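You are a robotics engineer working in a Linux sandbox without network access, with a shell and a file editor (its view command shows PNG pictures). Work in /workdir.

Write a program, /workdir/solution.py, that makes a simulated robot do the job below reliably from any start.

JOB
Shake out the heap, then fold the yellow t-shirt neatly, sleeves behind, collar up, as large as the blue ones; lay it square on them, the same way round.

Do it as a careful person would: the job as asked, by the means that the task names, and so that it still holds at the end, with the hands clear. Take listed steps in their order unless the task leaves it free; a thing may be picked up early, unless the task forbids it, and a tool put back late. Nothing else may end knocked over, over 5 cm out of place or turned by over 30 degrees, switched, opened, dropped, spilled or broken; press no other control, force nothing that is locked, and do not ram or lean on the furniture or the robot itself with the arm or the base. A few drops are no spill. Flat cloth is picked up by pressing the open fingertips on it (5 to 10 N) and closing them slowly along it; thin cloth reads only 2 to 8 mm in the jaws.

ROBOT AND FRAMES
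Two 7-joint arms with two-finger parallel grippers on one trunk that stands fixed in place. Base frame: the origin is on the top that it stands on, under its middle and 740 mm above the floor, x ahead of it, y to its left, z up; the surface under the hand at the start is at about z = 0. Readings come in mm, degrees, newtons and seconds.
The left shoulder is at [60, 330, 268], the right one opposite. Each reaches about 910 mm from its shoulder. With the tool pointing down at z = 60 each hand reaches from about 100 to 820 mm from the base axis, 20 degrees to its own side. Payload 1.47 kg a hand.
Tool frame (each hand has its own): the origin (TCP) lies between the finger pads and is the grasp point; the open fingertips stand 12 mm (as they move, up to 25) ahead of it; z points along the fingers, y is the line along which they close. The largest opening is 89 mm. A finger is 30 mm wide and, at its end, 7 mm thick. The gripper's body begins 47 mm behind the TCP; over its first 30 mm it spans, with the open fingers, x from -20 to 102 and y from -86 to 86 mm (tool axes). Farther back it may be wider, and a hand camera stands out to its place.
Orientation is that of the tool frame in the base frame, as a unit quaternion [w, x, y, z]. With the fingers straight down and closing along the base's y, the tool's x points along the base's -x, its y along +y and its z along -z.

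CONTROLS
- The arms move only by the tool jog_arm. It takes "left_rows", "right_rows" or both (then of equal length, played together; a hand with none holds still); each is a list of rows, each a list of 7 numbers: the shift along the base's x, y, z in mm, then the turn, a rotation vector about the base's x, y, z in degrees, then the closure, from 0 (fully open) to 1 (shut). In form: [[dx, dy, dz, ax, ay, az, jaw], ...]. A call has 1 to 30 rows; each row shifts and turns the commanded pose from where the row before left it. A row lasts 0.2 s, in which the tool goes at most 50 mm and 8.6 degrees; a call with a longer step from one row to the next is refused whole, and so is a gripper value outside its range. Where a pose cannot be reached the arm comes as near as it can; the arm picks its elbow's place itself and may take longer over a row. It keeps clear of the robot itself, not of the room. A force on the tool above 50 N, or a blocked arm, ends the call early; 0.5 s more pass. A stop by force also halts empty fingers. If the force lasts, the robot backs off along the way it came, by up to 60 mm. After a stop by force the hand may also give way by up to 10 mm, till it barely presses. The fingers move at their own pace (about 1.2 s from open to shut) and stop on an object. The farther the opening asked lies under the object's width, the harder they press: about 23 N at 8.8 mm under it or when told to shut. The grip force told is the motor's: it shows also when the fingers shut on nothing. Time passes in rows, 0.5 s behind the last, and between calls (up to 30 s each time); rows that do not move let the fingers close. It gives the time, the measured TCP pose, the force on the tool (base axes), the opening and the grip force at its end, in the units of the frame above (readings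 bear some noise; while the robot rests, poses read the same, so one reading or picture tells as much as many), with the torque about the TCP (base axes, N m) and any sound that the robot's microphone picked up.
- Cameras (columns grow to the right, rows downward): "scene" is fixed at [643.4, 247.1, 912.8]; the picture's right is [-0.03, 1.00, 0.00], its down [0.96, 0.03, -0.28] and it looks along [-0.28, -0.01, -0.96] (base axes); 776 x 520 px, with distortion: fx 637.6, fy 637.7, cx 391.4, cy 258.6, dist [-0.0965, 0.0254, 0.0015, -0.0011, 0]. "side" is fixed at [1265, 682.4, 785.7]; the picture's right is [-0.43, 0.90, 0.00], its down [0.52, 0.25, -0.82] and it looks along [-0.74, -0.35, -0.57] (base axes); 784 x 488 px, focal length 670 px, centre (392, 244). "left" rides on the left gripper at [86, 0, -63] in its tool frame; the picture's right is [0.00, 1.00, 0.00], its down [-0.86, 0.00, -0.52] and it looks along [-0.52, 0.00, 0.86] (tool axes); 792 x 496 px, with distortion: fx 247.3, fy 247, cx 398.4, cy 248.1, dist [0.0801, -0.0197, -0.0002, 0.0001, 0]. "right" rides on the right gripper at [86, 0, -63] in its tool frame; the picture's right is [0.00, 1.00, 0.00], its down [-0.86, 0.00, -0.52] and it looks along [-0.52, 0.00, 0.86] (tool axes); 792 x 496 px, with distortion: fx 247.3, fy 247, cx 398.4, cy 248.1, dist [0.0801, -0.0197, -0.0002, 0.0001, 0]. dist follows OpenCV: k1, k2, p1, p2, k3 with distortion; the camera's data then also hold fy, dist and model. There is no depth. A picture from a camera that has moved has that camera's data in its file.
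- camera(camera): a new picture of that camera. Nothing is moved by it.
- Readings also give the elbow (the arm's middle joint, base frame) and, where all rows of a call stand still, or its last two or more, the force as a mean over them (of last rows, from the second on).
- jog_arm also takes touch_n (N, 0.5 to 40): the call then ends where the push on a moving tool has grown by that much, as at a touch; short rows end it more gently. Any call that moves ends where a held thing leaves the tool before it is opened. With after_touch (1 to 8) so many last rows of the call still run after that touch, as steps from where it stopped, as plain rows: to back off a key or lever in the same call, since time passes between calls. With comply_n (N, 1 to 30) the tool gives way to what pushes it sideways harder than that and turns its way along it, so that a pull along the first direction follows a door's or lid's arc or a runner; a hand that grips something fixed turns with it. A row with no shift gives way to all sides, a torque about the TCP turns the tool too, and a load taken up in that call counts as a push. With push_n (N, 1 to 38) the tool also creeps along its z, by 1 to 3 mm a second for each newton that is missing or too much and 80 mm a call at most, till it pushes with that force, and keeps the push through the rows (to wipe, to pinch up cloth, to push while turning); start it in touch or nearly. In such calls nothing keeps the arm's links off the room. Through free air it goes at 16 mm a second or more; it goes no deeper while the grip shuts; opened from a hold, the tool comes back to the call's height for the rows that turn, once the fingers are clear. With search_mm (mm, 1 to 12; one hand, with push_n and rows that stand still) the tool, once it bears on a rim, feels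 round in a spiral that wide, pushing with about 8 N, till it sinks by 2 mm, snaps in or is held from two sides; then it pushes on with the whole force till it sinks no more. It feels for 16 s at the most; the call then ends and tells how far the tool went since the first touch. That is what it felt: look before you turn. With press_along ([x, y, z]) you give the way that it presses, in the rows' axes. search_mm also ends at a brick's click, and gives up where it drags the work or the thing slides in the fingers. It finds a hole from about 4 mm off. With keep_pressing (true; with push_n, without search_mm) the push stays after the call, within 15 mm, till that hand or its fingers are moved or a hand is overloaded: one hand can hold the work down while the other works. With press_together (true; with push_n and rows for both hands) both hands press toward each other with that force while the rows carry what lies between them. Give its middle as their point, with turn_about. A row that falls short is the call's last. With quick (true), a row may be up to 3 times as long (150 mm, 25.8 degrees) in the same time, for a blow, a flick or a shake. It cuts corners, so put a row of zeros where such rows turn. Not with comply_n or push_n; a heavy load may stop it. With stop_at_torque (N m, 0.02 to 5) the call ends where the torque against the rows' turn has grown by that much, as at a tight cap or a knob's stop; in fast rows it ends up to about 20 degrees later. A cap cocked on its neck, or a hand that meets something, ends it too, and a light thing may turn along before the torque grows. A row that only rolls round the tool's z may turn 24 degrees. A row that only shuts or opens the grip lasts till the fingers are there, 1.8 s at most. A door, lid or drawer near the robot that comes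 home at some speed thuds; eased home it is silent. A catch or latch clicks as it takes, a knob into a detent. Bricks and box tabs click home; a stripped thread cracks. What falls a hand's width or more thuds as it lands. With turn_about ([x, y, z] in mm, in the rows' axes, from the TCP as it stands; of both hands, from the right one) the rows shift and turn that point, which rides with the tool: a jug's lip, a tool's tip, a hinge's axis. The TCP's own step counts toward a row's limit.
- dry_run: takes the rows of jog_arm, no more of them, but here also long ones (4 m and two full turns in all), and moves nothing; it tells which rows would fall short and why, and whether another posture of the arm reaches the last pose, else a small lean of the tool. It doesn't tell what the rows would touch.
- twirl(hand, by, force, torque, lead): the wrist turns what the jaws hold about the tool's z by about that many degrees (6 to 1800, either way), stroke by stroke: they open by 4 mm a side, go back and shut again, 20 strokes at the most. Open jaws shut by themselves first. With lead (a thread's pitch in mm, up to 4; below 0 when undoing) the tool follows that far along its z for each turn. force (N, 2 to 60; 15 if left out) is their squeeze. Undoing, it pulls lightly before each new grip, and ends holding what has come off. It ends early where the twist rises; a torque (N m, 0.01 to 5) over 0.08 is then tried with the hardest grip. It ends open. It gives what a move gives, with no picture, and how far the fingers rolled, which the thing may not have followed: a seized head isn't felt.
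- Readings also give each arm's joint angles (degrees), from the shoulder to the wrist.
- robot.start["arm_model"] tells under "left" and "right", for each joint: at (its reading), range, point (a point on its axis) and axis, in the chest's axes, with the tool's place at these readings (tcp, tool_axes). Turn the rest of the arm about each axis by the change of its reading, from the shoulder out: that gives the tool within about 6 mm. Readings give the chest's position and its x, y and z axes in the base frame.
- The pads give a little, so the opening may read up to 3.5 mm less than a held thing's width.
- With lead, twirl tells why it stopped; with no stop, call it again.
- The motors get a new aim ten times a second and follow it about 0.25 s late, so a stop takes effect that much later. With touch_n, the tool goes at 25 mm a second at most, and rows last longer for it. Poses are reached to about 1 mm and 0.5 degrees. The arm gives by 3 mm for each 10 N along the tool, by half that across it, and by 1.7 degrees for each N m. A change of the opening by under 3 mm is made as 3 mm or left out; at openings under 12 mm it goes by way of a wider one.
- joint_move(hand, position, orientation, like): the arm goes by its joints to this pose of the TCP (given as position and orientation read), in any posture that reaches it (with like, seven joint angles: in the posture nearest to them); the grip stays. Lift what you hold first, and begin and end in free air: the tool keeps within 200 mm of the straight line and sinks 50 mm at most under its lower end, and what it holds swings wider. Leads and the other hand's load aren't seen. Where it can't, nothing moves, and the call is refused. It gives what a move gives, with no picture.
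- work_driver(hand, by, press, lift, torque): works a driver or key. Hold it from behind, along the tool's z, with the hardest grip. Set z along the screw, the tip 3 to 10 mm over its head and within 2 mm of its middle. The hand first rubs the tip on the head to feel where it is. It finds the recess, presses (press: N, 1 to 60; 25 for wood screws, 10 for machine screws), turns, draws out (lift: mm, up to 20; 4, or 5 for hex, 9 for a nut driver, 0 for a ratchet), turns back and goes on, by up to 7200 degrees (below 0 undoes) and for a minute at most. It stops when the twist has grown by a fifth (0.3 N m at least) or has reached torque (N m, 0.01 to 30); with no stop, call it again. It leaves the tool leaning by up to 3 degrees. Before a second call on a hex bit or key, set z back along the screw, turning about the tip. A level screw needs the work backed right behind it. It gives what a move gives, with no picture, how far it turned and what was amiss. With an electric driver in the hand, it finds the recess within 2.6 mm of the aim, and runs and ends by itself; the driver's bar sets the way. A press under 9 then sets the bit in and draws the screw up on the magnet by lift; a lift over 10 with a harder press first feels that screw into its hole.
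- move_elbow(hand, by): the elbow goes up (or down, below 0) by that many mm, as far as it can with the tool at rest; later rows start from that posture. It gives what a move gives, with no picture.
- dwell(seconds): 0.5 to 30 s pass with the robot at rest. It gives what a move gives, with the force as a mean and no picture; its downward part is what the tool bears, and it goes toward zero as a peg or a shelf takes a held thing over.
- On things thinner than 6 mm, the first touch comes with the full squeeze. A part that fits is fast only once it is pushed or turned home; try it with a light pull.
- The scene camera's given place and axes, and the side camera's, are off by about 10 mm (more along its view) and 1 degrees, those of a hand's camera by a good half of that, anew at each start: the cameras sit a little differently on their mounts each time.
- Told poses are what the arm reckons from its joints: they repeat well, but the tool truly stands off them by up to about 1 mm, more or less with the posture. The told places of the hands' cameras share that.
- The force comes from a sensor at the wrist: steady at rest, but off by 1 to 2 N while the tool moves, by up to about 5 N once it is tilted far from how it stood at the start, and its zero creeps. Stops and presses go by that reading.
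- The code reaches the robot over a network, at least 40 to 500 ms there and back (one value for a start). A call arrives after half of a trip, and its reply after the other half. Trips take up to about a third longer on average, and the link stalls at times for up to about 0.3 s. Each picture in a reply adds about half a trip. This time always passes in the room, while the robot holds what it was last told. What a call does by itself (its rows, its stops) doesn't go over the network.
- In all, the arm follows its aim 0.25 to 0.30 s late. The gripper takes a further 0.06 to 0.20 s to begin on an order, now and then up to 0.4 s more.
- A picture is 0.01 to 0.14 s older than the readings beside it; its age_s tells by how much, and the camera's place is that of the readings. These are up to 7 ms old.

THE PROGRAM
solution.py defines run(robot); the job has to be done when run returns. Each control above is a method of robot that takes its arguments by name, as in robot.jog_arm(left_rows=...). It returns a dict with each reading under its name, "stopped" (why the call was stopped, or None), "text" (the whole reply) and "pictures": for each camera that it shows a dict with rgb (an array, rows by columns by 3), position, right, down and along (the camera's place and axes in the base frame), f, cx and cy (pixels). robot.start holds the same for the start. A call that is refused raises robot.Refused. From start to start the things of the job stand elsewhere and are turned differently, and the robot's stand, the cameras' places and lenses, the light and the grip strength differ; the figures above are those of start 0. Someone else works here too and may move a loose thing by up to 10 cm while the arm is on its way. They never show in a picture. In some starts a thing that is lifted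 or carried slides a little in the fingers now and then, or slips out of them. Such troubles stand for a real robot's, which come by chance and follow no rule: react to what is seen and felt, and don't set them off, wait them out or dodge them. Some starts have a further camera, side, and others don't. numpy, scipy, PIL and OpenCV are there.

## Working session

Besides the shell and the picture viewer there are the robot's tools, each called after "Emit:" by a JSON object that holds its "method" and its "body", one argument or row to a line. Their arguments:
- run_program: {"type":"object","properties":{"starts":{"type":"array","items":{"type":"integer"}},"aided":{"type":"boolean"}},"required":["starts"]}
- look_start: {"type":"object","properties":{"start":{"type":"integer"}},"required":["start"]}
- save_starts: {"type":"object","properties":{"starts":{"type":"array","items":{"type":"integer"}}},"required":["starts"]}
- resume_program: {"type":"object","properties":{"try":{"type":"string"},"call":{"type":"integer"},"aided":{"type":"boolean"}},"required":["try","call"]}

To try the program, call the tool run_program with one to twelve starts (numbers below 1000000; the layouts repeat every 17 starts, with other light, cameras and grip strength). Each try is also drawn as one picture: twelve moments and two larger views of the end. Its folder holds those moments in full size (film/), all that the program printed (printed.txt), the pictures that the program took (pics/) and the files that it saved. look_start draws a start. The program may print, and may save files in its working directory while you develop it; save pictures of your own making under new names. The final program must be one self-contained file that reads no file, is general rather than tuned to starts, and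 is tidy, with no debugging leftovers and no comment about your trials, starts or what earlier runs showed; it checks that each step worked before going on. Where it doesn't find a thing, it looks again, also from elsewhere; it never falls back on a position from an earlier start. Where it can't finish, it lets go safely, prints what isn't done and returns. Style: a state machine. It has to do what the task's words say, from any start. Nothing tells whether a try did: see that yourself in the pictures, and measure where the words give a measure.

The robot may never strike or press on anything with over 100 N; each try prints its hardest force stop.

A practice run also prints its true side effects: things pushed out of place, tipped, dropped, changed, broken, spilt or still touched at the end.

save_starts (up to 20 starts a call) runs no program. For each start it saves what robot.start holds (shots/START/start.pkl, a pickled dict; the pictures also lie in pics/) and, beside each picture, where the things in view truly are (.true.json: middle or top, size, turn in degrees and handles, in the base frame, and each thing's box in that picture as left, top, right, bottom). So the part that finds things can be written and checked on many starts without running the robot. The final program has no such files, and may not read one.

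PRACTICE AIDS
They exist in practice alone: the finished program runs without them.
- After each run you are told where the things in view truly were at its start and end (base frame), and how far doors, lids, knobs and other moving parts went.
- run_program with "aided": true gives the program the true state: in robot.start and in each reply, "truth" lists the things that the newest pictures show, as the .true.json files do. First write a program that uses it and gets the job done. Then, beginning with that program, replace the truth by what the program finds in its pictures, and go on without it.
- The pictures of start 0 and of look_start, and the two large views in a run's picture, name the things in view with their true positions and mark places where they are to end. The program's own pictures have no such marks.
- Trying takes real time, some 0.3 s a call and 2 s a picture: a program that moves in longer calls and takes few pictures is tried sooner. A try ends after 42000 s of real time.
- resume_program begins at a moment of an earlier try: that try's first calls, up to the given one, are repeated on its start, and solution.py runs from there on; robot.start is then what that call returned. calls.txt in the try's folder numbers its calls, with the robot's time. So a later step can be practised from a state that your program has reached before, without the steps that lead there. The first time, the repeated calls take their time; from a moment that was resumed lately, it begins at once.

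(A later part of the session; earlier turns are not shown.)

View /tmp/m.jpg

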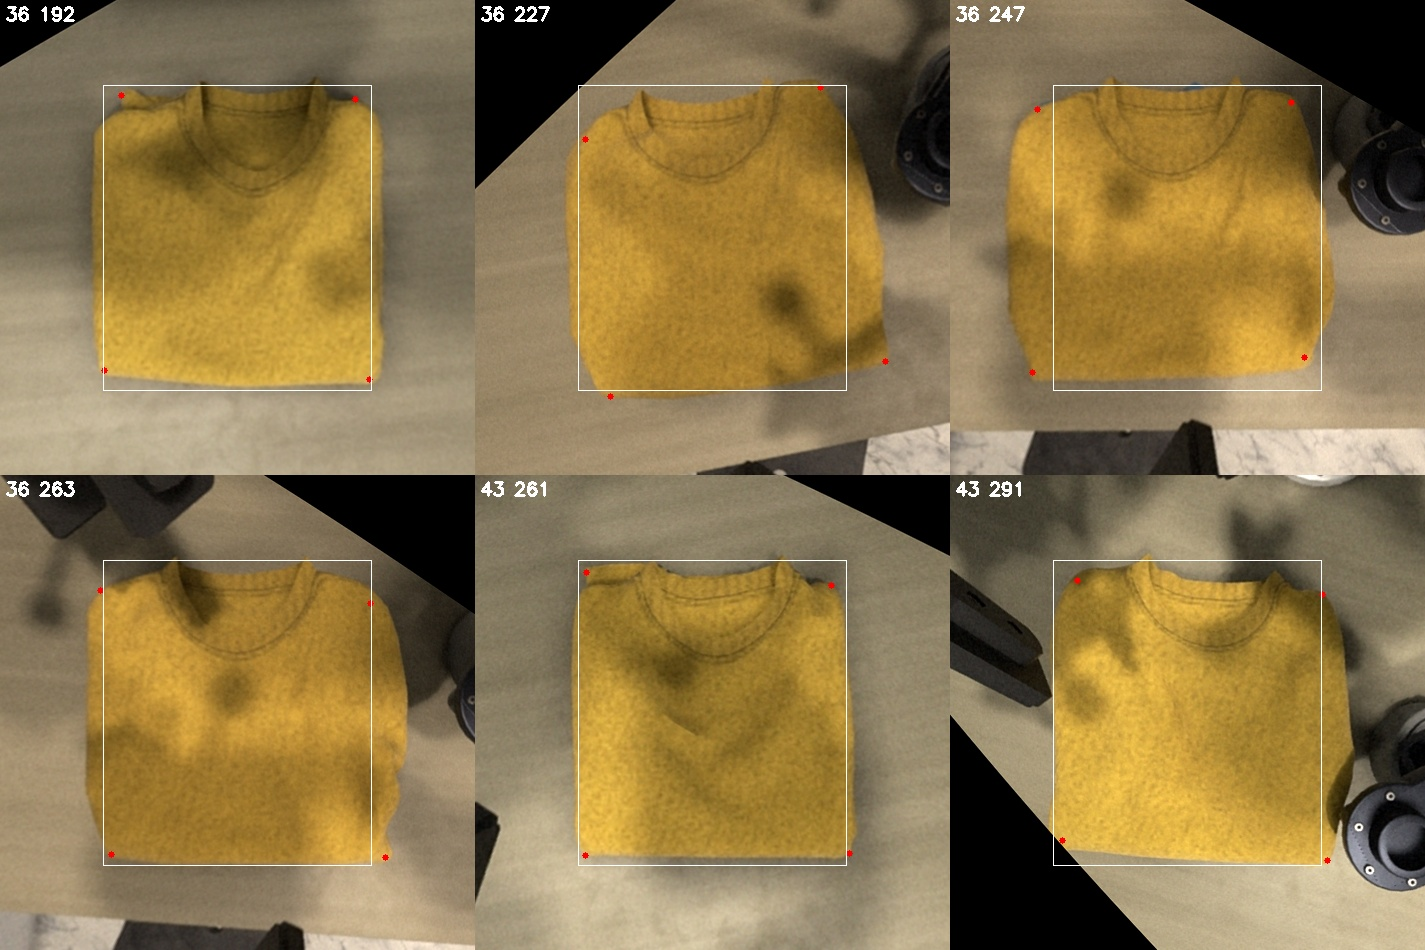

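```bash
cd /workdir; export OPENBLAS_NUM_THREADS=1; cat > /tmp/e4.py <<'EOF'
import sys; sys.path.insert(0,'/workdir/dev')
from ed import edit
edit('src/f_plans.py',("BULGE = 16.0            # the last fold makes the shirt this much wider","BULGE = 20.0            # the last fold and the way to the pile make the shirt this much wider"))
edit('src/g_eyes.py',("PILE_HEIGHT, PACKET_HEIGHT = 41.0, 14.0","PILE_HEIGHT, PACKET_HEIGHT = 41.0, 17.0"),("OVERHANG = 28.0","OVERHANG = 45.0"),
("PACKET_HEIGHT + 7)","PACKET_HEIGHT + 4)"),
('''def packet_flaws(outline, views, packet, room):
    """What keeps the folded shirt from being neat; each is over 1 where it will not do."""''','''def packet_flaws(outline, views, packet, room):
    """What keeps the folded shirt from being neat; each is over 1 where it will not do. Off the pile it has yet to widen."""
    size = packet.size + (BULGE / 2 * (room.pile.outside(packet.origin) > 0), 0)'''),
('np.abs(packet.size - room.pile.size).max() / 21','np.abs(size - room.pile.size).max() / 22'))
edit('src/d_sight.py',
('''        """The rectangle along the patch's four edges. An eye beyond an edge also sees the flank under it."""
        angle = cv2.minAreaRect(self.rim[:, :2].astype(np.float32))[2]
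''','''        """The rectangle along the charted patch's four edges. An eye beyond an edge also sees the flank under it."""
        angle, sure = cv2.minAreaRect(self.rim[:, :2].astype(np.float32))[2], ~self.grid.hidden(self.rim - 6 * self.inward)
'''),
('''                edges.append(np.percentile''','''                on_edge &= sure | ((on_edge & sure).sum() < 8)
                edges.append(np.percentile'''))
edit('src/i_job.py',("if not -14 < right + left - width < 26 or","if not -16 < right + left - width < 24 or"))
EOF
python /tmp/e4.py; python /tmp/p3.py | cut -c1-130 | head -20;  cat /tmp/mock_35.txt | cut -c1-220 | tail -30
```

```text
025_start43
  261 size [221.4 227.2] at [735.7 131.1] turn -28 mf 780 hid 0.00 {'size': 0.8, 'stic': 0.44, 'corn': 0.49, 'coll': 0.4} true c [
  291 size [233.7 225.6] at [-6.6  4.1] turn 1 mf 18 hid 0.21 {'size': 0.91, 'stic': 0.8, 'corn': 0.64, 'coll': 0.38} true c [[103
025_start36
  192 size [228.1 232.4] at [631.  354.5] turn -10 mf 656 hid 0.00 {'size': 1.08, 'stic': 0.47, 'corn': 0.55, 'coll': 0.52} true c
  227 size [243.4 234.5] at [-8.8  4.6] turn -7 mf 37 hid 0.06 {'size': 1.32, 'stic': 0.55, 'corn': 0.74, 'coll': 0.34} true c [[9
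  247 size [250.8 228.4] at [ 6.7 -8.1] turn -3 mf 30 hid 0.09 {'size': 1.65, 'stic': 0.54, 'corn': 0.64, 'coll': 0.38} true c [[1
  263 size [250.  232.1] at [-15.1   5.1] turn -0 mf 34 hid 0.11 {'size': 1.62, 'stic': 0.6, 'corn': 0.7, 'coll': 0.53} true c [[1
  288 size [250.4 232.4] at [  4.8 -10.3] turn 7 mf 37 hid 0.11 {'size': 1.64, 'stic': 0.43, 'corn': 0.67, 'coll': 0.34} true c [[
025_start35
  159 size [232.1 229.7] at [425.7  42.6] turn -8 mf 449 hid 0.00 {'size': 1.25, 'stic': 0.57, 'corn': 0.63, 'coll': 0.51} true c 
  177 size [230.7 233.2] at [-7.3 12.4] turn -5 mf 25 hid 0.00 {'size': 0.73, 'stic': 0.53, 'corn': 0.49, 'coll': 0.4} true c [[12
  193 size [228.8 232.2] at [-5.4  5.5] turn 2 mf 16 hid 0.00 {'size': 0.65, 'stic': 0.78, 'corn': 0.55, 'coll': 0.42} true c [[11
  212 size [229.  224.8] at [ 10.2 -15.4] turn 0 mf 24 hid 0.00 {'size': 0.84, 'stic': 0.92, 'corn': 0.58, 'coll': 0.45} true c [[
  228 size [233.1 232.1] at [ 7.3 -5.4] turn 1 mf 19 hid 0.00 {'size': 0.85, 'stic': 0.48, 'corn': 0.71, 'coll': 0.41} true c [[12
  240 size [244.4 234.7] at [-2.1 -2.9] turn 3 mf 22 hid 0.00 {'size': 1.36, 'stic': 0.59, 'corn': 0.87, 'coll': 0.39} true c [[12
  451 size [232.4 208.3] at [398.1  43.5] turn -9 mf 422 hid 0.05 {'size': 1.59, 'stic': 0.72, 'corn': 0.38, 'coll': 0.39} true c 
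  468 size [230.7 228.1] at [-2.1 14.1] turn -2 mf 18 hid 0.00 {'size': 0.74, 'stic': 0.63, 'corn': 0.56, 'coll': 0.38} true c [[1
  483 size [232.8 222.5] at [-0.1  8. ] turn -1 mf 16 hid 0.00 {'size': 0.94, 'stic': 0.63, 'corn': 0.56, 'coll': 0.43} true c [[1
025_start34
checking the folded sides
  FOLDS {1: 96, -1: 111} FOLD_SIDE [240, 417] 347.8 
    profile 1 104 101 102 101 98 99 98 96 99 96 97 94 95 96 93 94 91 87
folding a side in
  TAKE 10 keys strain 0.4 cost 3 l[292, 569, 6]>[271, 473, 18] lean 12
  AIM left [ 9. -6.] 1s
  PINCH l w3.5 z3 0s
checking the folded sides
  FOLDS {1: 96, -1: 111} FOLD_SIDE [241, 408] 349.8 
    profile 1 98 95 97 97 95 97 94 95 96 96 97 95 97 97 96 98 96 94
    profile -1 102 105 113 117 124 130 134 139 149 159 168 173 205 215 211 210 185 156
folding a side in
  TAKE 10 keys strain 0.0 cost 0 l[598, 550, 3]>[568, 382, 25] lean 6
  AIM left [ -1.5 -10.5] 1s
  PINCH l w3.5 z8 0s
checking the folded sides
  FOLDS {1: 96, -1: 103} FOLD_HALF [238, 407] 349.9 
    profile 1 96 94 96 96 93 96 93 97 95 96 98 96 99 100 97 98 95 95
    profile -1 104 110 112 119 117 117 113 111 106 105 102 100 96 96 93 91 89 91
folding the shirt in half
  TAKE 10 keys strain 0.3 cost 3 l[694, 396, 10]>[214, 498, 30] lean 15 r[660, 258, 14]>[188, 370, 31] lean 33
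  AIM left [ 7.5 -9. ] 1s
  AIM right [10.5 -1.5] 1s
  PINCH l w3.5 z5 r w3.5 z3 0s
checking the folded shirt
  NECK top 122 contrast 0.117
  NECK top 122 contrast 0.114
  PACKET at [356.1  50.9] turn 8.0 size [228.3 243.4] want [222.6 254.3] misfit 375 {'size': 0.52, 'sticking out': 0.87, 'corners': 0.83, 'collar': 0.26} own [317.  416.5] 173.5 pile [277.3  58.9] 165.5 clock 109
bringing the folded shirt onto the pile
  TAKE 12 keys strain 0.6 cost 11 l[234, 491, 17]>[214, 130, 68] lean 26 r[230, 320, 17]>[192, -16, 68] lean 25
```

```bash
cd /workdir; export OPENBLAS_NUM_THREADS=1; cat > /tmp/e5.py <<'EOF'
import sys; sys.path.insert(0,'/workdir/dev')
from ed import edit
edit('src/g_eyes.py',(''' Off the pile it has yet to widen."""
    size = packet.size + (BULGE / 2 * (room.pile.outside(packet.origin) > 0), 0)''','"""'),
('np.abs(size - room.pile.size).max() / 22','np.abs(packet.size - room.pile.size).max() / 22'))
edit('src/i_job.py',("if not -16 < right","if not -14 < right"))
EOF
python /tmp/e5.py; tail -8 /tmp/mock_35.txt | cut -c1-250; (SLIP=0.02 B1=1 ELL=10 MOST=7 dev/mk.sh 36 &); timeout 500 python /tmp/r1.py 0;  cut -c1-200 /tmp/mock_36.txt | tail -50
```

```text
  NECK top 103 contrast 0.047
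  NECK top 103 contrast 0.047
  PACKET at [-15.1 -32.7] turn -7.1 size [259.7 205.8] want [222.6 254.3] misfit 45 {'size': 2.31, 'sticking out': 1.28, 'corners': 1.01, 'collar': 0.63} own [306.8  35. ] 158.4 pile [278.9  57.8] 165.5 clock 125
bringing the folded shirt onto the pile
  TAKE 12 keys strain 0.4 cost 6 l[290, 136, 58]>[258, 142, 68] lean 28 r[203, -29, 54]>[199, -10, 65] lean 13
  AIM left [18. -9.] 1s
  AIM right [ 13.5 -18. ] 1s
  PINCH l w3.5 z44 r w3.5 z12 0s
4 4 [ 0. 12. 27.] gap 166 2.1s
20 3 [ 3. 36. -9.] gap 108 1.6s
104 2 [ 1.  9. -8.] gap 8 1.9s
110 8 [-1. 28. -4.] gap 151 1.9s
114 12 [  2.  24. -15.] gap 6 1.5s
122 3 [ 2. 30. -9.] gap 113 2.0s
124 5 [ 2. 30. -3.] gap 117 1.5s
140 4 [  5.  36. -21.] gap 113 2.2s
142 6 [  3.   9. -20.] gap 106 1.8s
252 14 [  0.   5. -26.] gap 169 0.8s
60 [[ 1.   9.   8. ]
 [ 2.  19.5 21. ]]
=== MOCK 36
room -45.0 621 540
finding the pile of blue shirts
   MOCK clearance -1 jm {'left': (-1, 13, -1, [463.0, -10.0, 279.0]), 'right': (177, 26, 177, [408.0, -493.0, 259.0])}
  NECK top 124 contrast 0.120
  NECK top 113 contrast 0.026
  NECK top 124 contrast 0.001
  NECK top 113 contrast 0.027
  PILE [-212.7  101.3    0. ] 51.9 [218.2 248.8] 
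seeing how the yellow shirt lies
  SEE 1 area 48136 open 0 flat 0 face 0 [] None  clock 21
  REHEARSE [556, -16] 216 folding -4.8 14s
shaking the shirt out
  HOLD one sure 0.53  spot [618, -122] 180 side 1 keep 0 lift 1 strain 0.0 cost 1 r[385, -147, 7]>[603, -122, 9] lean 6 9s
  AIM right [-9.  -1.5] 1s
  PINCH r w3.5 z12 1s
```

```bash
cd /workdir; export OPENBLAS_NUM_THREADS=1; pkill -f "mock.py 35"; grep -c Traceback /tmp/mock_35.txt; timeout 500 python /tmp/r1.py 1; sleep 60; grep -v "NECK\|AIM\|MOCK clear" /tmp/mock_36.txt | cut -c1-200  | tail -50
```

```text
0
5 5 [  2.  24. -21.] gap 100 1.1s
25 8 [  2.   4. -22.] gap 10 1.1s
29 12 [ 3. 18. -3.] gap 129 1.2s
107 5 [  6.  42. -33.] gap 65 1.0s
115 13 [ 3. 30. -3.] gap 114 1.2s
123 4 [ 1. 24. -3.] gap 137 1.1s
131 12 [ 1. 30. -9.] gap 17 1.1s
133 14 [ -1. -43. -14.] gap 186 1.2s
139 3 [ 4. 42. -3.] gap 131 1.1s
141 5 [  3.  24. -15.] gap 106 1.1s
147 11 [ 1. 28. -4.] gap 127 1.2s
149 13 [ 5. 48.  9.] gap 207 1.1s
159 6 [  4.  15. -14.] gap 105 1.1s
167 14 [-1. 29. -8.] gap 192 1.1s
60 [[ 1.  12.5  8. ]
 [ 3.  29.1 16.5]]
seeing how the yellow shirt lies
  SEE 1 area 48136 open 0 flat 0 face 0 [] None  clock 21
  REHEARSE [556, -16] 216 folding -4.8 14s
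shaking the shirt out
  HOLD one sure 0.53  spot [618, -122] 180 side 1 keep 0 lift 1 strain 0.0 cost 1 r[385, -147, 7]>[603, -122, 9] lean 6 9s
  PINCH r w3.5 z12 1s
seeing how the yellow shirt lies
  SEE 2 area 69212 open 0 flat 0 face 0 [] None  clock 68
shaking the shirt out
  HOLD HS sure 0.26  spot [535, 6] 228 side 1 keep 0 lift 1 strain 0.7 cost 4 l[163, -71, 10]>[354, 148, 11] lean 13 r[591, -127, 7]>[695, -159, 12] lean 6 5s
  PINCH l w3.5 z5 r w3.5 z8 0s
  TROUBLE Slip('the cloth has slipped out of a hand')
  ROOM_FOR ['right'] [0, 0, -161] of [0, 0, -161] 0s
  ROOM_FOR ['right'] [0, 0, 16] of [0, 0, 16] 0s
seeing how the yellow shirt lies
  SEE 3 area 49124 open 0 flat 0 face 0 [] None  clock 84
shaking the shirt out
  HOLD SS sure 0.42  spot [535, 6] 228 side 1 keep 0 lift 1 strain 0.7 cost 4 l[216, -124, 10]>[354, 148, 11] lean 13 r[481, -275, 7]>[695, -159, 12] lean 6 4s
  PINCH l w3.5 z3 r w3.5 z3 1s
  STRETCH FAILED the cloth has slipped out of a hand 1s
  TROUBLE Slip('the cloth has slipped out of a hand')
  ROOM_FOR ['left'] [0, 0, -257] of [0, 0, -294] 0s
seeing how the yellow shirt lies
  SEE 4 area 43760 open 0 flat 0 face 0 [] None  clock 104
shaking the shirt out
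  HOLD one sure 0.06  spot [450, 49] 252 side 1 keep 0 lift 1 strain 0.0 cost 2 r[301, -212, 12]>[445, 35, 10] lean 22 2s
  PINCH r w3.5 z6 1s
seeing how the yellow shirt lies
  SEE 5 area 63232 open 0 flat 0 face 0 [] None  clock 119
shaking the shirt out
  HOLD one sure 0.46  spot [450, 49] 252 side 1 keep 0 lift 1 strain 0.0 cost 1 r[349, -360, 11]>[445, 35, 10] lean 19 2s
  PINCH r w3.5 z8 0s
  TROUBLE Slip('the cloth has slipped out of a hand')
seeing how the yellow shirt lies
  SEE 6 area 29760 open 0 flat 0 face 0 [] None  clock 135
shaking the shirt out
  HOLD one sure 0.02  spot [450, 49] 252 side 1 keep 0 lift 1 strain 0.0 cost 1 r[245, -594, 10]>[445, 35, 10] lean 13 2s
  PINCH r w3.5 z14 1s
seeing how the yellow shirt lies
  SEE 7 area 55260 open 0 flat 0 face 0 [] None  clock 149
shaking the shirt out
  HOLD one sure 0.32  spot [618, -122] 180 side 1 keep 0 lift 1 strain 0.0 cost 1 r[435, -231, 7]>[603, -122, 9] lean 7 2s
  PINCH r w3.5 z8 0s
  TROUBLE Slip('the cloth has slipped out of a hand')
seeing how the yellow shirt lies
  SEE 8 area 40556 open 0 flat 0 face 0 [] None  clock 165
shaking the shirt out
  HOLD one sure 0.33  spot [639, -144] 180 side 1 keep 0 lift 1 strain 1.9 cost 16 l[148, -141, 9]>[624, -144, 13] lean 10 17s
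Not done: the yellow shirt does not lie folded on the pile. Stopped while shaking the shirt out: the shirt has been handled 7 times.
=== END 36 extent [ 265.1 -200.5] [493.8  73.8] sim 275 s, real 210 s
```

```bash
cd /workdir; pkill -f mock.py; cp /tmp/stub.py solution.py; cat solution.py; df -h /workdir | tail -1
```

```text
import sys; sys.path.insert(0,'/workdir/dev')
from b1 import run
/dev/vda        252G  5.6G   76G   7% /
```

Emit:
{"method": "run_program", "body": {
  "starts": [110,113,106,109,111,116],
  "aided": true
}}

```text
start 110: the program ran to its end; ended at 218 s after 127 calls; force stops 0; side effects: child tee on the floor; picture: runs/031_start110/film.png
truly, at the start (base frame, mm): yellow t-shirt middle [604.0, 390.0, 35.0], its own corners (two of the hem, then the upper outer ends) [[660.0, 333.0, 2.0], [587.0, 371.0, 1.0], [658.0, 475.0, 1.0], [599.0, 296.0, 3.0]], the middle of its top edge [570.0, 491.0, 2.0], 18% lying open; folded blue t-shirt middle [265.0, 39.0, 31.0], turned 65.0 degrees; folded blue t-shirt middle [262.0, 33.0, 10.0], turned 63.0 degrees
truly, at the end (base frame, mm): yellow t-shirt middle [829.0, 273.0, -720.0], its own corners (two of the hem, then the upper outer ends) [[823.0, 337.0, -692.0], [995.0, 486.0, -734.0], [892.0, 321.0, -739.0], [770.0, 65.0, -732.0]], the middle of its top edge [738.0, 152.0, -732.0], 27% lying open; folded blue t-shirt middle [265.0, 39.0, 31.0], turned 65.0 degrees; folded blue t-shirt middle [262.0, 33.0, 10.0], turned 63.0 degrees
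r[134, 169, 603] w88.4 f0 dq 2
100 joint_move right  | think 0.0 real 3/2496 t 187.3(+1.3)  l[498, 629, 306] w88.4 f1 r[-122, 143, 310] w88.4 f1 dq 9
101 camera right  | think 0.0 real 1/2497 t 187.3(+0.0) 
102 camera left  | think 0.0 real 1/2499 t 187.3(+0.0) 
103 camera scene  | think 0.0 real 1/2500 t 187.3(+0.0) 
104 joint_move left  | think 1.2 real 9/2511 t 191.5(+4.2)  l[562, 228, 380] w88.4 f1 r[-122, 143, 310] w88.4 f1 dq 0
105 joint_move left  | think 0.0 real 6/2516 t 193.4(+1.9)  l[328, -90, 512] w88.4 f1 r[-122, 143, 310] w88.4 f1 dq 4
106 joint_move right  | think 0.0 real 5/2522 t 195.6(+2.2)  l[329, -90, 512] w88.4 f1 r[74, 27, 570] w88.4 f1 dq 2
107 joint_move right  | think 0.0 real 3/2525 t 196.6(+1.0)  l[329, -90, 512] w88.4 f1 r[47, -45, 571] w88.4 f1 dq 2
108 joint_move right  | think 0.0 real 3/2528 t 198.0(+1.4)  l[329, -90, 512] w88.4 f1 r[-41, -164, 350] w88.4 f1 dq 1
109 camera right  | think 0.0 real 3/2530 t 198.0(+0.0) 
110 camera left  | think 0.0 real 2/2532 t 198.0(+0.0) 
111 camera scene  | think 0.0 real 2/2534 t 198.0(+0.0) 
112 joint_move left  | think 1.3 real 9/2544 t 202.6(+4.6)  l[612, 239, 422] w88.4 f1 r[-41, -164, 350] w88.4 f1 dq 1
113 joint_move right  | think 0.0 real 3/2548 t 204.1(+1.5)  l[612, 239, 422] w88.4 f1 r[114, -67, 362] w88.4 f0 dq 2
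114 joint_move right  | think 0.0 real 5/2553 t 206.3(+2.2)  l[612, 239, 422] w88.4 f0 r[514, 237, 260] w88.4 f0 dq 1
115 camera left  | think 0.0 real 2/2555 t 206.3(+0.0) 
116 camera right  | think 0.0 real 2/2556 t 206.3(+0.0) 
117 camera scene  | think 0.0 real 1/2558 t 206.3(+0.0) 
118 joint_move left  | think 1.1 real 6/2565 t 209.2(+2.9)  l[416, 525, 284] w88.4 f1 r[514, 238, 260] w88.4 f0 dq 0
119 joint_move left  | think 0.0 real 5/2570 t 211.6(+2.4)  l[96, 543, 227] w88.4 f1 r[514, 238, 259] w88.4 f0 dq 3
120 joint_move left  | think 0.0 real 6/2576 t 214.1(+2.5)  l[189, 415, 206] w88.4 f1 r[514, 238, 260] w88.4 f0 dq 1
121 joint_move left  | think 0.0 real 3/2579 t 215.2(+1.1)  l[156, 454, 290] w88.4 f1 r[514, 238, 259] w88.4 f0 dq 1
122 joint_move right  | think 0.0 real 5/2584 t 217.4(+2.2)  l[156, 454, 289] w88.4 f1 r[223, 209, 385] w88.4 f1 dq 10
123 camera right  | think 0.0 real 1/2586 t 217.4(+0.0) 
124 camera left  | think 0.0 real 2/2588 t 217.4(+0.0) 
125 camera scene  | think 0.0 real 1/2589 t 217.4(+0.0) 
Not done: the yellow shirt does not lie folded on the pile. Stopped while seeing how the yellow shirt lies: the yellow shirt cannot be found.

start 113: the program ran to its end; ended at 606 s after 321 calls; force stops 0; side effects: none; picture: runs/031_start113/film.png
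truly, at the start (base frame, mm): yellow t-shirt middle [491.0, 388.0, 35.0], its own corners (two of the hem, then the upper outer ends) [[555.0, 339.0, 2.0], [477.0, 366.0, 1.0], [531.0, 480.0, 1.0], [501.0, 293.0, 3.0]], the middle of its top edge [442.0, 482.0, 2.0], 18% lying open; folded blue t-shirt middle [265.0, 83.0, 31.0], turned 17.0 degrees; folded blue t-shirt middle [259.0, 77.0, 10.0], turned 14.0 degrees
truly, at the end (base frame, mm): yellow t-shirt middle [258.0, 78.0, 55.0], its own corners (two of the hem, then the upper outer ends) [[193.0, 145.0, 45.0], [245.0, 157.0, 52.0], [264.0, 68.0, 46.0], [279.0, 120.0, 66.0]], the middle of its top edge [228.0, 203.0, 33.0], 29% lying open; folded blue t-shirt middle [265.0, 83.0, 31.0], turned 17.0 degrees; folded blue t-shirt middle [259.0, 77.0, 10.0], turned 14.0 degrees
e, 'top_z': 36.0, 'neck': [228.0, 492.0, 2.0], 'corners': [[490.0, 499.0, 15.0], [291.0, 568.0, 17.0], [214.0, 382.0, 2.0], [408.0, 302.0, 10.0]]} BLUE [265.0, 83.0, 31.0] 107.0
bringing the folded shirt onto the pile
  TAKE 12 keys strain 0.4 cost 4 l[304, 551, 14]>[310, 164, 66] lean 14 r[235, 404, 17]>[176, 131, 64] lean 27
288 joint_move left  | think 2.5 real 10/7067 t 579.1(+5.4)  l[168, 501, 123] w88.8 f1 r[325, 61, 299] w88.4 f1 dq 9
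289 joint_move left  | think 0.0 real 3/7069 t 580.3(+1.2)  l[308, 562, 144] w88.8 f1 r[325, 60, 299] w88.4 f1 dq 13
290 joint_move right  | think 0.0 real 5/7074 t 582.5(+2.2)  l[308, 562, 143] w88.8 f1 r[241, 389, 144] w88.4 f0 dq 2
  DRY every row is in reach
291 camera left  | think 0.0 real 2/7077 t 582.5(+0.0) 
  AIM left [ 3.  -1.5] 0s
292 camera right  | think 0.4 real 2/7080 t 582.5(+0.0) 
  AIM right [-3.  -4.5] 0s
293 jog_arm 4  | think 0.4 real 13/7093 t 585.7(+3.2)  l[313, 554, 40] w55.9 f1 r[235, 388, 41] w55.9 f1
294 jog_arm 4 push | think 0.0 real 73/7166 t 588.5(+2.8)  l[319, 532, 36] w6.3 f3 r[257, 397, 36] w7.8 f4
  PINCH l w6.3 z11 r w7.8 z14 0s
295 camera left  | think 0.0 real 7/7173 t 588.5(+0.0) 
296 jog_arm 17  | think 0.0 real 142/7315 t 593.0(+4.5)  l[386, -26, 266] w5.9 f3 r[230, -80, 276] w6.7 f1
297 jog_arm 12  | think 0.0 real 110/7425 t 596.3(+3.3)  l[330, 177, 82] w5.9 f2 r[162, 132, 87] w6.7 f1
298 camera side  | think 0.0 real 6/7431 t 596.3(+0.0) 
299 jog_arm 6  | think 0.0 real 52/7483 t 599.2(+2.9)  l[350, 215, 187] w88.4 f1 r[130, 151, 191] w88.8 f1
checking the folded shirt
300 joint_move right  | think 0.1 real 11/7495 t 603.7(+4.5)  l[350, 215, 187] w88.4 f1 r[326, 60, 298] w88.8 f1 dq 4
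301 joint_move left  | think 0.0 real 4/7499 t 605.7(+2.0)  l[258, 337, 215] w88.4 f1 r[326, 60, 298] w88.8 f1 dq 2
302 camera right  | think 0.0 real 2/7501 t 605.7(+0.0) 
303 camera left  | think 0.0 real 2/7503 t 605.7(+0.0) 
304 camera scene  | think 0.0 real 2/7505 t 605.7(+0.0) 
  NECK top 114 contrast 0.073
  NECK top 114 contrast 0.073
  PACKET at [-9.5  6. ] turn 0.1 size [223.2 227.4] want [217.1 246. ] misfit 15 {'size': 0.85, 'sticking out': 0.52, 'corners': 0.49, 'collar': 0.41} own [256.   84.2] 105.9 pile [266.7  81. ] 105.8 clock 7467
    TRUE {'centre': [258.0, 78.0, 55.0], 'size': None, 'yaw': None, 'top_z': 75.0, 'neck': [228.0, 203.0, 33.0], 'corners': [[322.0, 210.0, 72.0], [143.0, 169.0, 60.0], [181.0, -51.0, 49.0], [389.0, 5.0, 56.0]]} BLUE [265.0, 83.0, 31.0] 107.0
done

start 106: the program ran to its end; ended at 639 s after 249 calls; force stops 0; side effects: none; picture: runs/031_start106/film.png
truly, at the start (base frame, mm): yellow t-shirt middle [175.0, -155.0, 35.0], its own corners (two of the hem, then the upper outer ends) [[103.0, -189.0, 2.0], [160.0, -134.0, 1.0], [239.0, -232.0, 1.0], [87.0, -120.0, 3.0]], the middle of its top edge [282.0, -154.0, 2.0], 18% lying open; comb set box middle [357.0, 81.0, 713.0], turned -45.0 degrees; floor fan vanes middle [780.0, -616.0, 250.0], turned to 0.0 degrees (shut 0.0, open 180.0)
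truly, at the end (base frame, mm): yellow t-shirt middle [267.0, 117.0, 15.0], its own corners (two of the hem, then the upper outer ends) [[219.0, 242.0, 13.0], [303.0, 222.0, 16.0], [289.0, 100.0, 13.0], [248.0, 96.0, 17.0]], the middle of its top edge [239.0, 225.0, 12.0], 25% lying open; folded blue t-shirt middle [-268.0, 172.0, 31.0], turned -52.0 degrees; folded blue t-shirt middle [-268.0, 169.0, 10.0], turned -55.0 degrees
truly, parts that move: floor fan vanes turns from 0 (shut) to 180 (open) degrees: 0 at the start, 0 to 0 on the way, 0 at the end
 219, 28] lean 18
216 joint_move right  | think 4.6 real 16/6675 t 595.1(+8.6)  l[144, 30, 223] w88.9 f1 r[376, -252, 137] w88.9 f2 dq 2
217 joint_move left  | think 0.0 real 11/6686 t 599.1(+4.0)  l[156, -32, 168] w88.9 f1 r[377, -251, 138] w88.9 f2 dq 2
218 joint_move left  | think 0.0 real 8/6695 t 602.7(+3.6)  l[219, -267, 139] w88.9 f2 r[377, -251, 138] w88.9 f2 dq 4
  DRY every row is in reach
219 camera left  | think 0.0 real 2/6698 t 602.7(+0.0) 
  AIM left [ 4.5 -9. ] 0s
220 camera right  | think 0.3 real 3/6702 t 602.7(+0.0) 
  AIM right [ 4.5 -4.5] 0s
221 jog_arm 4  | think 0.3 real 10/6712 t 606.9(+4.2)  l[224, -274, 35] w38.2 f1 r[379, -249, 36] w37.8 f2
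222 jog_arm 4 push | think 0.0 real 49/6761 t 609.2(+2.3)  l[234, -263, 31] w3.1 f4 r[368, -239, 34] w3.5 f2
  PINCH l w3.1 z6 r w3.5 z10 0s
223 camera left  | think 0.0 real 13/6774 t 609.2(+0.0) 
224 jog_arm 21  | think 0.0 real 225/6999 t 615.2(+6.0)  l[182, 192, 49] w2.7 f1 r[333, 209, 50] w3.1 f2
225 camera side  | think 0.0 real 13/7012 t 615.2(+0.0) 
226 jog_arm 7  | think 0.0 real 59/7071 t 619.0(+3.8)  l[169, 205, 155] w88.9 f1 r[348, 229, 156] w88.9 f2
checking the folded shirt
227 joint_move left  | think 0.4 real 6/7077 t 621.8(+2.8)  l[-9, 141, 225] w88.9 f1 r[348, 229, 156] w88.9 f1 dq 1
228 joint_move right  | think 0.0 real 7/7084 t 624.2(+2.4)  l[-9, 141, 225] w88.9 f1 r[156, -183, 152] w88.9 f2 dq 3
229 joint_move right  | think 0.0 real 5/7089 t 626.4(+2.2)  l[-9, 141, 225] w88.9 f1 r[-17, -233, 312] w88.9 f1 dq 5
230 joint_move right  | think 0.0 real 4/7093 t 628.3(+1.9)  l[-9, 141, 225] w88.9 f1 r[-115, -257, 165] w88.9 f2 dq 4
231 joint_move right  | think 0.0 real 5/7098 t 630.7(+2.4)  l[-9, 141, 225] w88.9 f1 r[-405, 50, 263] w88.9 f2 dq 3
232 joint_move right  | think 0.0 real 3/7101 t 632.3(+1.6)  l[-8, 141, 225] w88.9 f1 r[-317, 139, 285] w88.9 f1 dq 1
233 camera right  | think 0.0 real 2/7103 t 632.3(+0.0) 
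234 camera left  | think 0.0 real 2/7106 t 632.3(+0.0) 
235 camera scene  | think 0.0 real 3/7108 t 632.3(+0.0) 
236 joint_move left  | think 0.4 real 7/7116 t 637.2(+4.9)  l[275, 150, 270] w88.9 f1 r[-317, 139, 285] w88.9 f0 dq 0
237 camera left  | think 0.0 real 2/7118 t 637.2(+0.0) 
238 camera right  | think 0.0 real 3/7121 t 637.2(+0.0) 
239 camera scene  | think 0.0 real 3/7124 t 637.2(+0.0) 
  NECK top 116 contrast 0.072
Not done: the yellow shirt does not lie folded on the pile. Stopped while checking the folded shirt: the folded shirt is not neat: size.

start 109: the program ran to its end; ended at 622 s after 284 calls; force stops 0; side effects: none; picture: runs/031_start109/film.png
truly, at the start (base frame, mm): yellow t-shirt middle [210.0, -126.0, 34.0], its own corners (two of the hem, then the upper outer ends) [[135.0, -154.0, 2.0], [198.0, -103.0, 1.0], [266.0, -209.0, 1.0], [125.0, -84.0, 3.0]], the middle of its top edge [316.0, -135.0, 2.0], 18% lying open
truly, at the end (base frame, mm): yellow t-shirt middle [372.0, -148.0, 5.0], its own corners (two of the hem, then the upper outer ends) [[646.0, -131.0, 13.0], [479.0, 119.0, 11.0], [159.0, -99.0, 20.0], [351.0, -374.0, 15.0]], the middle of its top edge [201.0, -277.0, 2.0], 89% lying open
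f5 r[210, 72, 26] w4.8 f5
  PINCH l w3.8 z2 r w4.8 z2 0s
254 jog_arm 5  | think 0.0 real 62/6675 t 585.6(+2.6)  l[475, -19, 147] w3.8 f1 r[184, 2, 146] w4.5 f1
255 jog_arm 13  | think 0.1 real 98/6773 t 589.9(+4.3)  l[57, -164, 412] w3.2 f2 r[200, -433, 430] w4.5 f1
256 jog_arm 3  | think 0.0 real 44/6816 t 591.5(+1.6)  l[46, -147, 412] w3.2 f3 r[209, -449, 429] w4.5 f2
  STRETCH span 325 0s
257 camera side  | think 0.0 real 7/6823 t 591.5(+0.0) 
258 jog_arm 23  | think 0.0 real 172/6996 t 598.2(+6.7)  l[457, 108, 35] w3.2 f1 r[638, -136, 35] w4.5 f1
259 camera side  | think 0.0 real 7/7003 t 598.2(+0.0) 
260 jog_arm 7  | think 0.0 real 33/7036 t 600.7(+2.5)  l[461, 140, 141] w88.3 f1 r[665, -136, 139] w89.0 f2
seeing how the yellow shirt lies
261 jog_arm 3  | think 1.5 real 8/7045 t 603.6(+2.9)  l[461, 140, 141] w88.3 f1 r[676, -181, 219] w89.0 f1
262 jog_arm 3  | think 0.0 real 4/7048 t 605.1(+1.5)  l[461, 140, 141] w88.3 f1 r[665, -221, 285] w89.0 f2
263 jog_arm 3  | think 0.0 real 4/7052 t 606.5(+1.4)  l[461, 140, 141] w88.3 f1 r[642, -254, 336] w89.0 f1
264 jog_arm 3  | think 0.0 real 4/7056 t 607.9(+1.4)  l[461, 140, 141] w88.3 f1 r[610, -276, 357] w89.0 f2
265 joint_move right  | think 0.6 real 9/7065 t 611.7(+3.8)  l[461, 140, 141] w88.3 f1 r[141, -145, 338] w89.0 f1 dq 7
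266 joint_move left  | think 0.0 real 6/7071 t 614.5(+2.8)  l[312, -41, 144] w88.3 f1 r[141, -144, 338] w89.0 f1 dq 2
267 joint_move left  | think 0.0 real 3/7075 t 616.2(+1.7)  l[270, -210, 420] w88.3 f1 r[141, -144, 338] w89.0 f1 dq 2
268 camera left  | think 0.0 real 2/7077 t 616.2(+0.0) 
269 camera right  | think 0.0 real 2/7079 t 616.2(+0.0) 
270 camera scene  | think 0.0 real 2/7081 t 616.2(+0.0) 
271 joint_move left  | think 1.1 real 8/7090 t 621.0(+4.8)  l[252, -226, 234] w88.3 f0 r[141, -144, 338] w89.0 f1 dq 3
272 camera left  | think 0.0 real 2/7091 t 621.0(+0.0) 
273 camera right  | think 0.0 real 2/7093 t 621.0(+0.0) 
274 camera scene  | think 0.0 real 2/7095 t 621.0(+0.0) 
  NECK top 473 contrast 0.073
  FACE -1 cross -136 call 274 frame [580.4  -6.3] 215.8
  SEE 11 area 162864 open 1 flat 1 face -1 [0.3 0.3 0.9 0.2 0.4] ([580, -6], 216) TRUE open 0.89 top 28.0 cross -136 clock 7065
shaking the shirt out
  HOLD swap sure 1.00  spot [348, 37] 252 side 1 keep -1 lift 1 strain 0.6 cost 8 l[477, 108, 5]>[193, 71, 12] lean 8 r[656, -136, 4]>[493, -26, 10] lean 6 10s
Not done: the yellow shirt does not lie folded on the pile. Stopped while shaking the shirt out: time cap.

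start 111: the program ran to its end; ended at 474 s after 245 calls; force stops 0; side effects: none; picture: runs/031_start111/film.png
truly, at the start (base frame, mm): yellow t-shirt middle [276.0, -337.0, 35.0], its own corners (two of the hem, then the upper outer ends) [[203.0, -369.0, 2.0], [264.0, -315.0, 1.0], [337.0, -417.0, 1.0], [189.0, -300.0, 3.0]], the middle of its top edge [383.0, -340.0, 2.0], 17% lying open; comb set box middle [499.0, -60.0, 713.0], turned -45.0 degrees; hair oil box middle [559.0, 0.0, 720.0], turned -45.0 degrees
truly, at the end (base frame, mm): yellow t-shirt middle [-184.0, 105.0, 51.0], its own corners (two of the hem, then the upper outer ends) [[-199.0, 171.0, 43.0], [-215.0, 149.0, 44.0], [-144.0, 49.0, 42.0], [-166.0, 130.0, 43.0]], the middle of its top edge [-102.0, 219.0, 43.0], 32% lying open; folded blue t-shirt middle [-158.0, 128.0, 31.0], turned -32.0 degrees; folded blue t-shirt middle [-170.0, 129.0, 10.0], turned -32.0 degrees
5670 t 446.8(+2.6)  l[-194, 222, 184] w88.7 f1 r[391, -249, 246] w88.7 f0 dq 4
217 joint_move right  | think 0.0 real 9/5679 t 449.5(+2.7)  l[-194, 222, 184] w88.7 f1 r[-53, 136, 185] w88.7 f1 dq 6
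  DRY every row is in reach
218 camera left  | think 0.0 real 2/5682 t 449.5(+0.0) 
  AIM left [3. 0.] 0s
219 camera right  | think 0.3 real 3/5685 t 449.5(+0.0) 
  AIM right [0.  1.5] 0s
220 jog_arm 5  | think 0.3 real 51/5736 t 453.0(+3.5)  l[-189, 227, 82] w41.5 f1 r[-56, 140, 81] w41.5 f1
221 jog_arm 4 push | think 0.0 real 74/5810 t 454.9(+1.9)  l[-198, 212, 77] w6.1 f3 r[-59, 124, 76] w5.5 f1
  PINCH l w6.1 z54 r w5.5 z52 0s
222 camera left  | think 0.0 real 7/5817 t 454.9(+0.0) 
223 jog_arm 7  | think 0.0 real 84/5901 t 457.1(+2.2)  l[-192, 232, 86] w3.5 f1 r[-45, 153, 86] w4.9 f1
224 camera side  | think 0.0 real 5/5906 t 457.1(+0.0) 
225 jog_arm 7  | think 0.0 real 67/5973 t 459.5(+2.4)  l[-180, 252, 192] w88.7 f1 r[-34, 174, 192] w88.7 f0
checking the folded shirt
226 joint_move right  | think 1.4 real 10/5985 t 463.0(+3.5)  l[-180, 251, 192] w88.7 f1 r[316, -44, 247] w88.7 f0 dq 2
227 joint_move left  | think 0.0 real 4/5989 t 464.4(+1.4)  l[-106, 354, 137] w88.7 f1 r[316, -43, 247] w88.7 f0 dq 2
228 joint_move left  | think 0.0 real 4/5993 t 465.8(+1.4)  l[-129, 290, 140] w88.7 f1 r[316, -43, 247] w88.7 f0 dq 1
229 joint_move left  | think 0.0 real 5/5998 t 467.3(+1.5)  l[8, 148, 196] w88.7 f1 r[316, -43, 247] w88.7 f0 dq 1
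230 joint_move right  | think 0.0 real 8/6006 t 470.1(+2.8)  l[8, 148, 196] w88.7 f1 r[235, 4, 488] w88.7 f0 dq 1
231 joint_move right  | think 0.0 real 5/6011 t 471.6(+1.5)  l[8, 149, 196] w88.7 f1 r[27, 118, 531] w88.7 f1 dq 1
232 joint_move right  | think 0.0 real 5/6016 t 473.2(+1.6)  l[8, 149, 196] w88.7 f1 r[-105, 139, 286] w88.7 f1 dq 3
233 camera right  | think 0.0 real 2/6018 t 473.2(+0.0) 
234 camera left  | think 0.0 real 2/6020 t 473.2(+0.0) 
235 camera scene  | think 0.0 real 2/6022 t 473.2(+0.0) 
  NECK top 120 contrast 0.075
  NECK top 120 contrast 0.075
  PACKET at [ -2.2 -11. ] turn -2.4 size [234.7 240.4] want [215.6 245.6] misfit 17 {'size': 0.87, 'sticking out': 0.8, 'corners': 0.86, 'collar': 0.4} own [-168.3  113.9] 56.4 pile [-160.7  122.1] 58.8 clock 5984
    TRUE {'centre': [-184.0, 105.0, 51.0], 'size': None, 'yaw': None, 'top_z': 94.0, 'neck': [-102.0, 219.0, 43.0], 'corners': [[-128.0, -31.0, 12.0], [-28.0, 160.0, 50.0], [-203.0, 262.0, 43.0], [-317.0, 87.0, 70.0]]} BLUE [-158.0, 128.0, 31.0] 58.0
done

start 116: the program ran to its end; ended at 534 s after 225 calls; force stops 0; side effects: none; picture: runs/031_start116/film.png
truly, at the start (base frame, mm): yellow t-shirt middle [164.0, 51.0, 35.0], its own corners (two of the hem, then the upper outer ends) [[198.0, 123.0, 2.0], [187.0, 42.0, 1.0], [65.0, 71.0, 1.0], [254.0, 80.0, 3.0]], the middle of its top edge [82.0, -17.0, 2.0], 18% lying open
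truly, at the end (base frame, mm): yellow t-shirt middle [512.0, -283.0, 18.0], its own corners (two of the hem, then the upper outer ends) [[481.0, -564.0, 8.0], [262.0, -372.0, 14.0], [459.0, -88.0, 24.0], [715.0, -288.0, 21.0]], the middle of its top edge [649.0, -116.0, 3.0], 83% lying open
342, 116, 166] w3.6 f0 r[553, -75, 161] w2.4 f1
198 jog_arm 7  | think 0.1 real 70/6776 t 503.7(+3.1)  l[606, 29, 491] w3.6 f1 r[810, -173, 487] w2.4 f2
199 jog_arm 14  | think 0.1 real 135/6911 t 508.3(+4.6)  l[270, -357, 35] w3.6 f1 r[489, -562, 36] w2.4 f1
200 camera side  | think 0.0 real 10/6921 t 508.3(+0.0) 
201 jog_arm 7  | think 0.0 real 53/6974 t 511.8(+3.5)  l[242, -360, 140] w88.8 f1 r[485, -589, 137] w88.3 f1
seeing how the yellow shirt lies
202 joint_move left  | think 0.3 real 5/6980 t 513.8(+2.0)  l[400, -232, 470] w88.8 f1 r[485, -589, 137] w88.3 f1 dq 2
203 joint_move right  | think 0.0 real 6/6986 t 515.9(+2.1)  l[399, -232, 469] w88.8 f1 r[586, -540, 320] w88.3 f1 dq 0
204 camera left  | think 0.0 real 2/6988 t 515.9(+0.0) 
205 camera right  | think 0.0 real 2/6990 t 515.9(+0.0) 
206 camera scene  | think 0.0 real 3/6993 t 515.9(+0.0) 
207 joint_move left  | think 1.3 real 9/7004 t 520.8(+4.9)  l[564, -147, 202] w88.8 f0 r[586, -540, 319] w88.3 f1 dq 1
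208 joint_move right  | think 0.0 real 5/7008 t 523.1(+2.3)  l[564, -147, 201] w88.8 f0 r[659, -336, 213] w88.3 f1 dq 0
209 camera left  | think 0.0 real 2/7010 t 523.1(+0.0) 
210 camera right  | think 0.1 real 2/7013 t 523.1(+0.0) 
211 camera scene  | think 0.0 real 2/7015 t 523.1(+0.0) 
  NECK top 473 contrast 0.014
  FACE 1 cross 130 call 211 frame [ 359.1 -473.5] 49.9
212 joint_move left  | think 0.2 real 5/7019 t 526.7(+3.6)  l[276, -83, 227] w88.8 f0 r[659, -335, 212] w88.3 f1 dq 1
213 joint_move right  | think 0.0 real 13/7032 t 532.6(+5.9)  l[277, -83, 226] w88.8 f1 r[533, -294, 282] w88.3 f0 dq 2
214 camera right  | think 0.0 real 2/7034 t 532.6(+0.0) 
215 camera left  | think 0.0 real 2/7036 t 532.6(+0.0) 
216 camera scene  | think 0.0 real 2/7039 t 532.6(+0.0) 
  SEE 10 area 152104 open 1 flat 1 face 1 [1.  0.1 1.  0.6 1. ] ([359, -474], 50) TRUE open 0.83 top 53.0 cross 130 clock 7006
  REHEARSE FAILED the shirt does not lie on the bare table 1s
  TROUBLE NoWay('the shirt does not lie on the bare table')
shaking the shirt out
  REHEARSE FAILED the shirt does not lie on the bare table 1s
  REHEARSE FAILED the shirt does not lie on the bare table 1s
  REHEARSE FAILED the shirt does not lie on the bare table 1s
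  HOLD HH sure 1.00  spot [452, -597] 60 side -1 keep -1 lift 1 strain 1.6 cost 10 l[266, -370, 9]>[323, -505, 21] lean 21 r[489, -564, 3]>[596, -662, 10] lean 6 35s
Not done: the yellow shirt does not lie folded on the pile. Stopped while shaking the shirt out: time cap.
```

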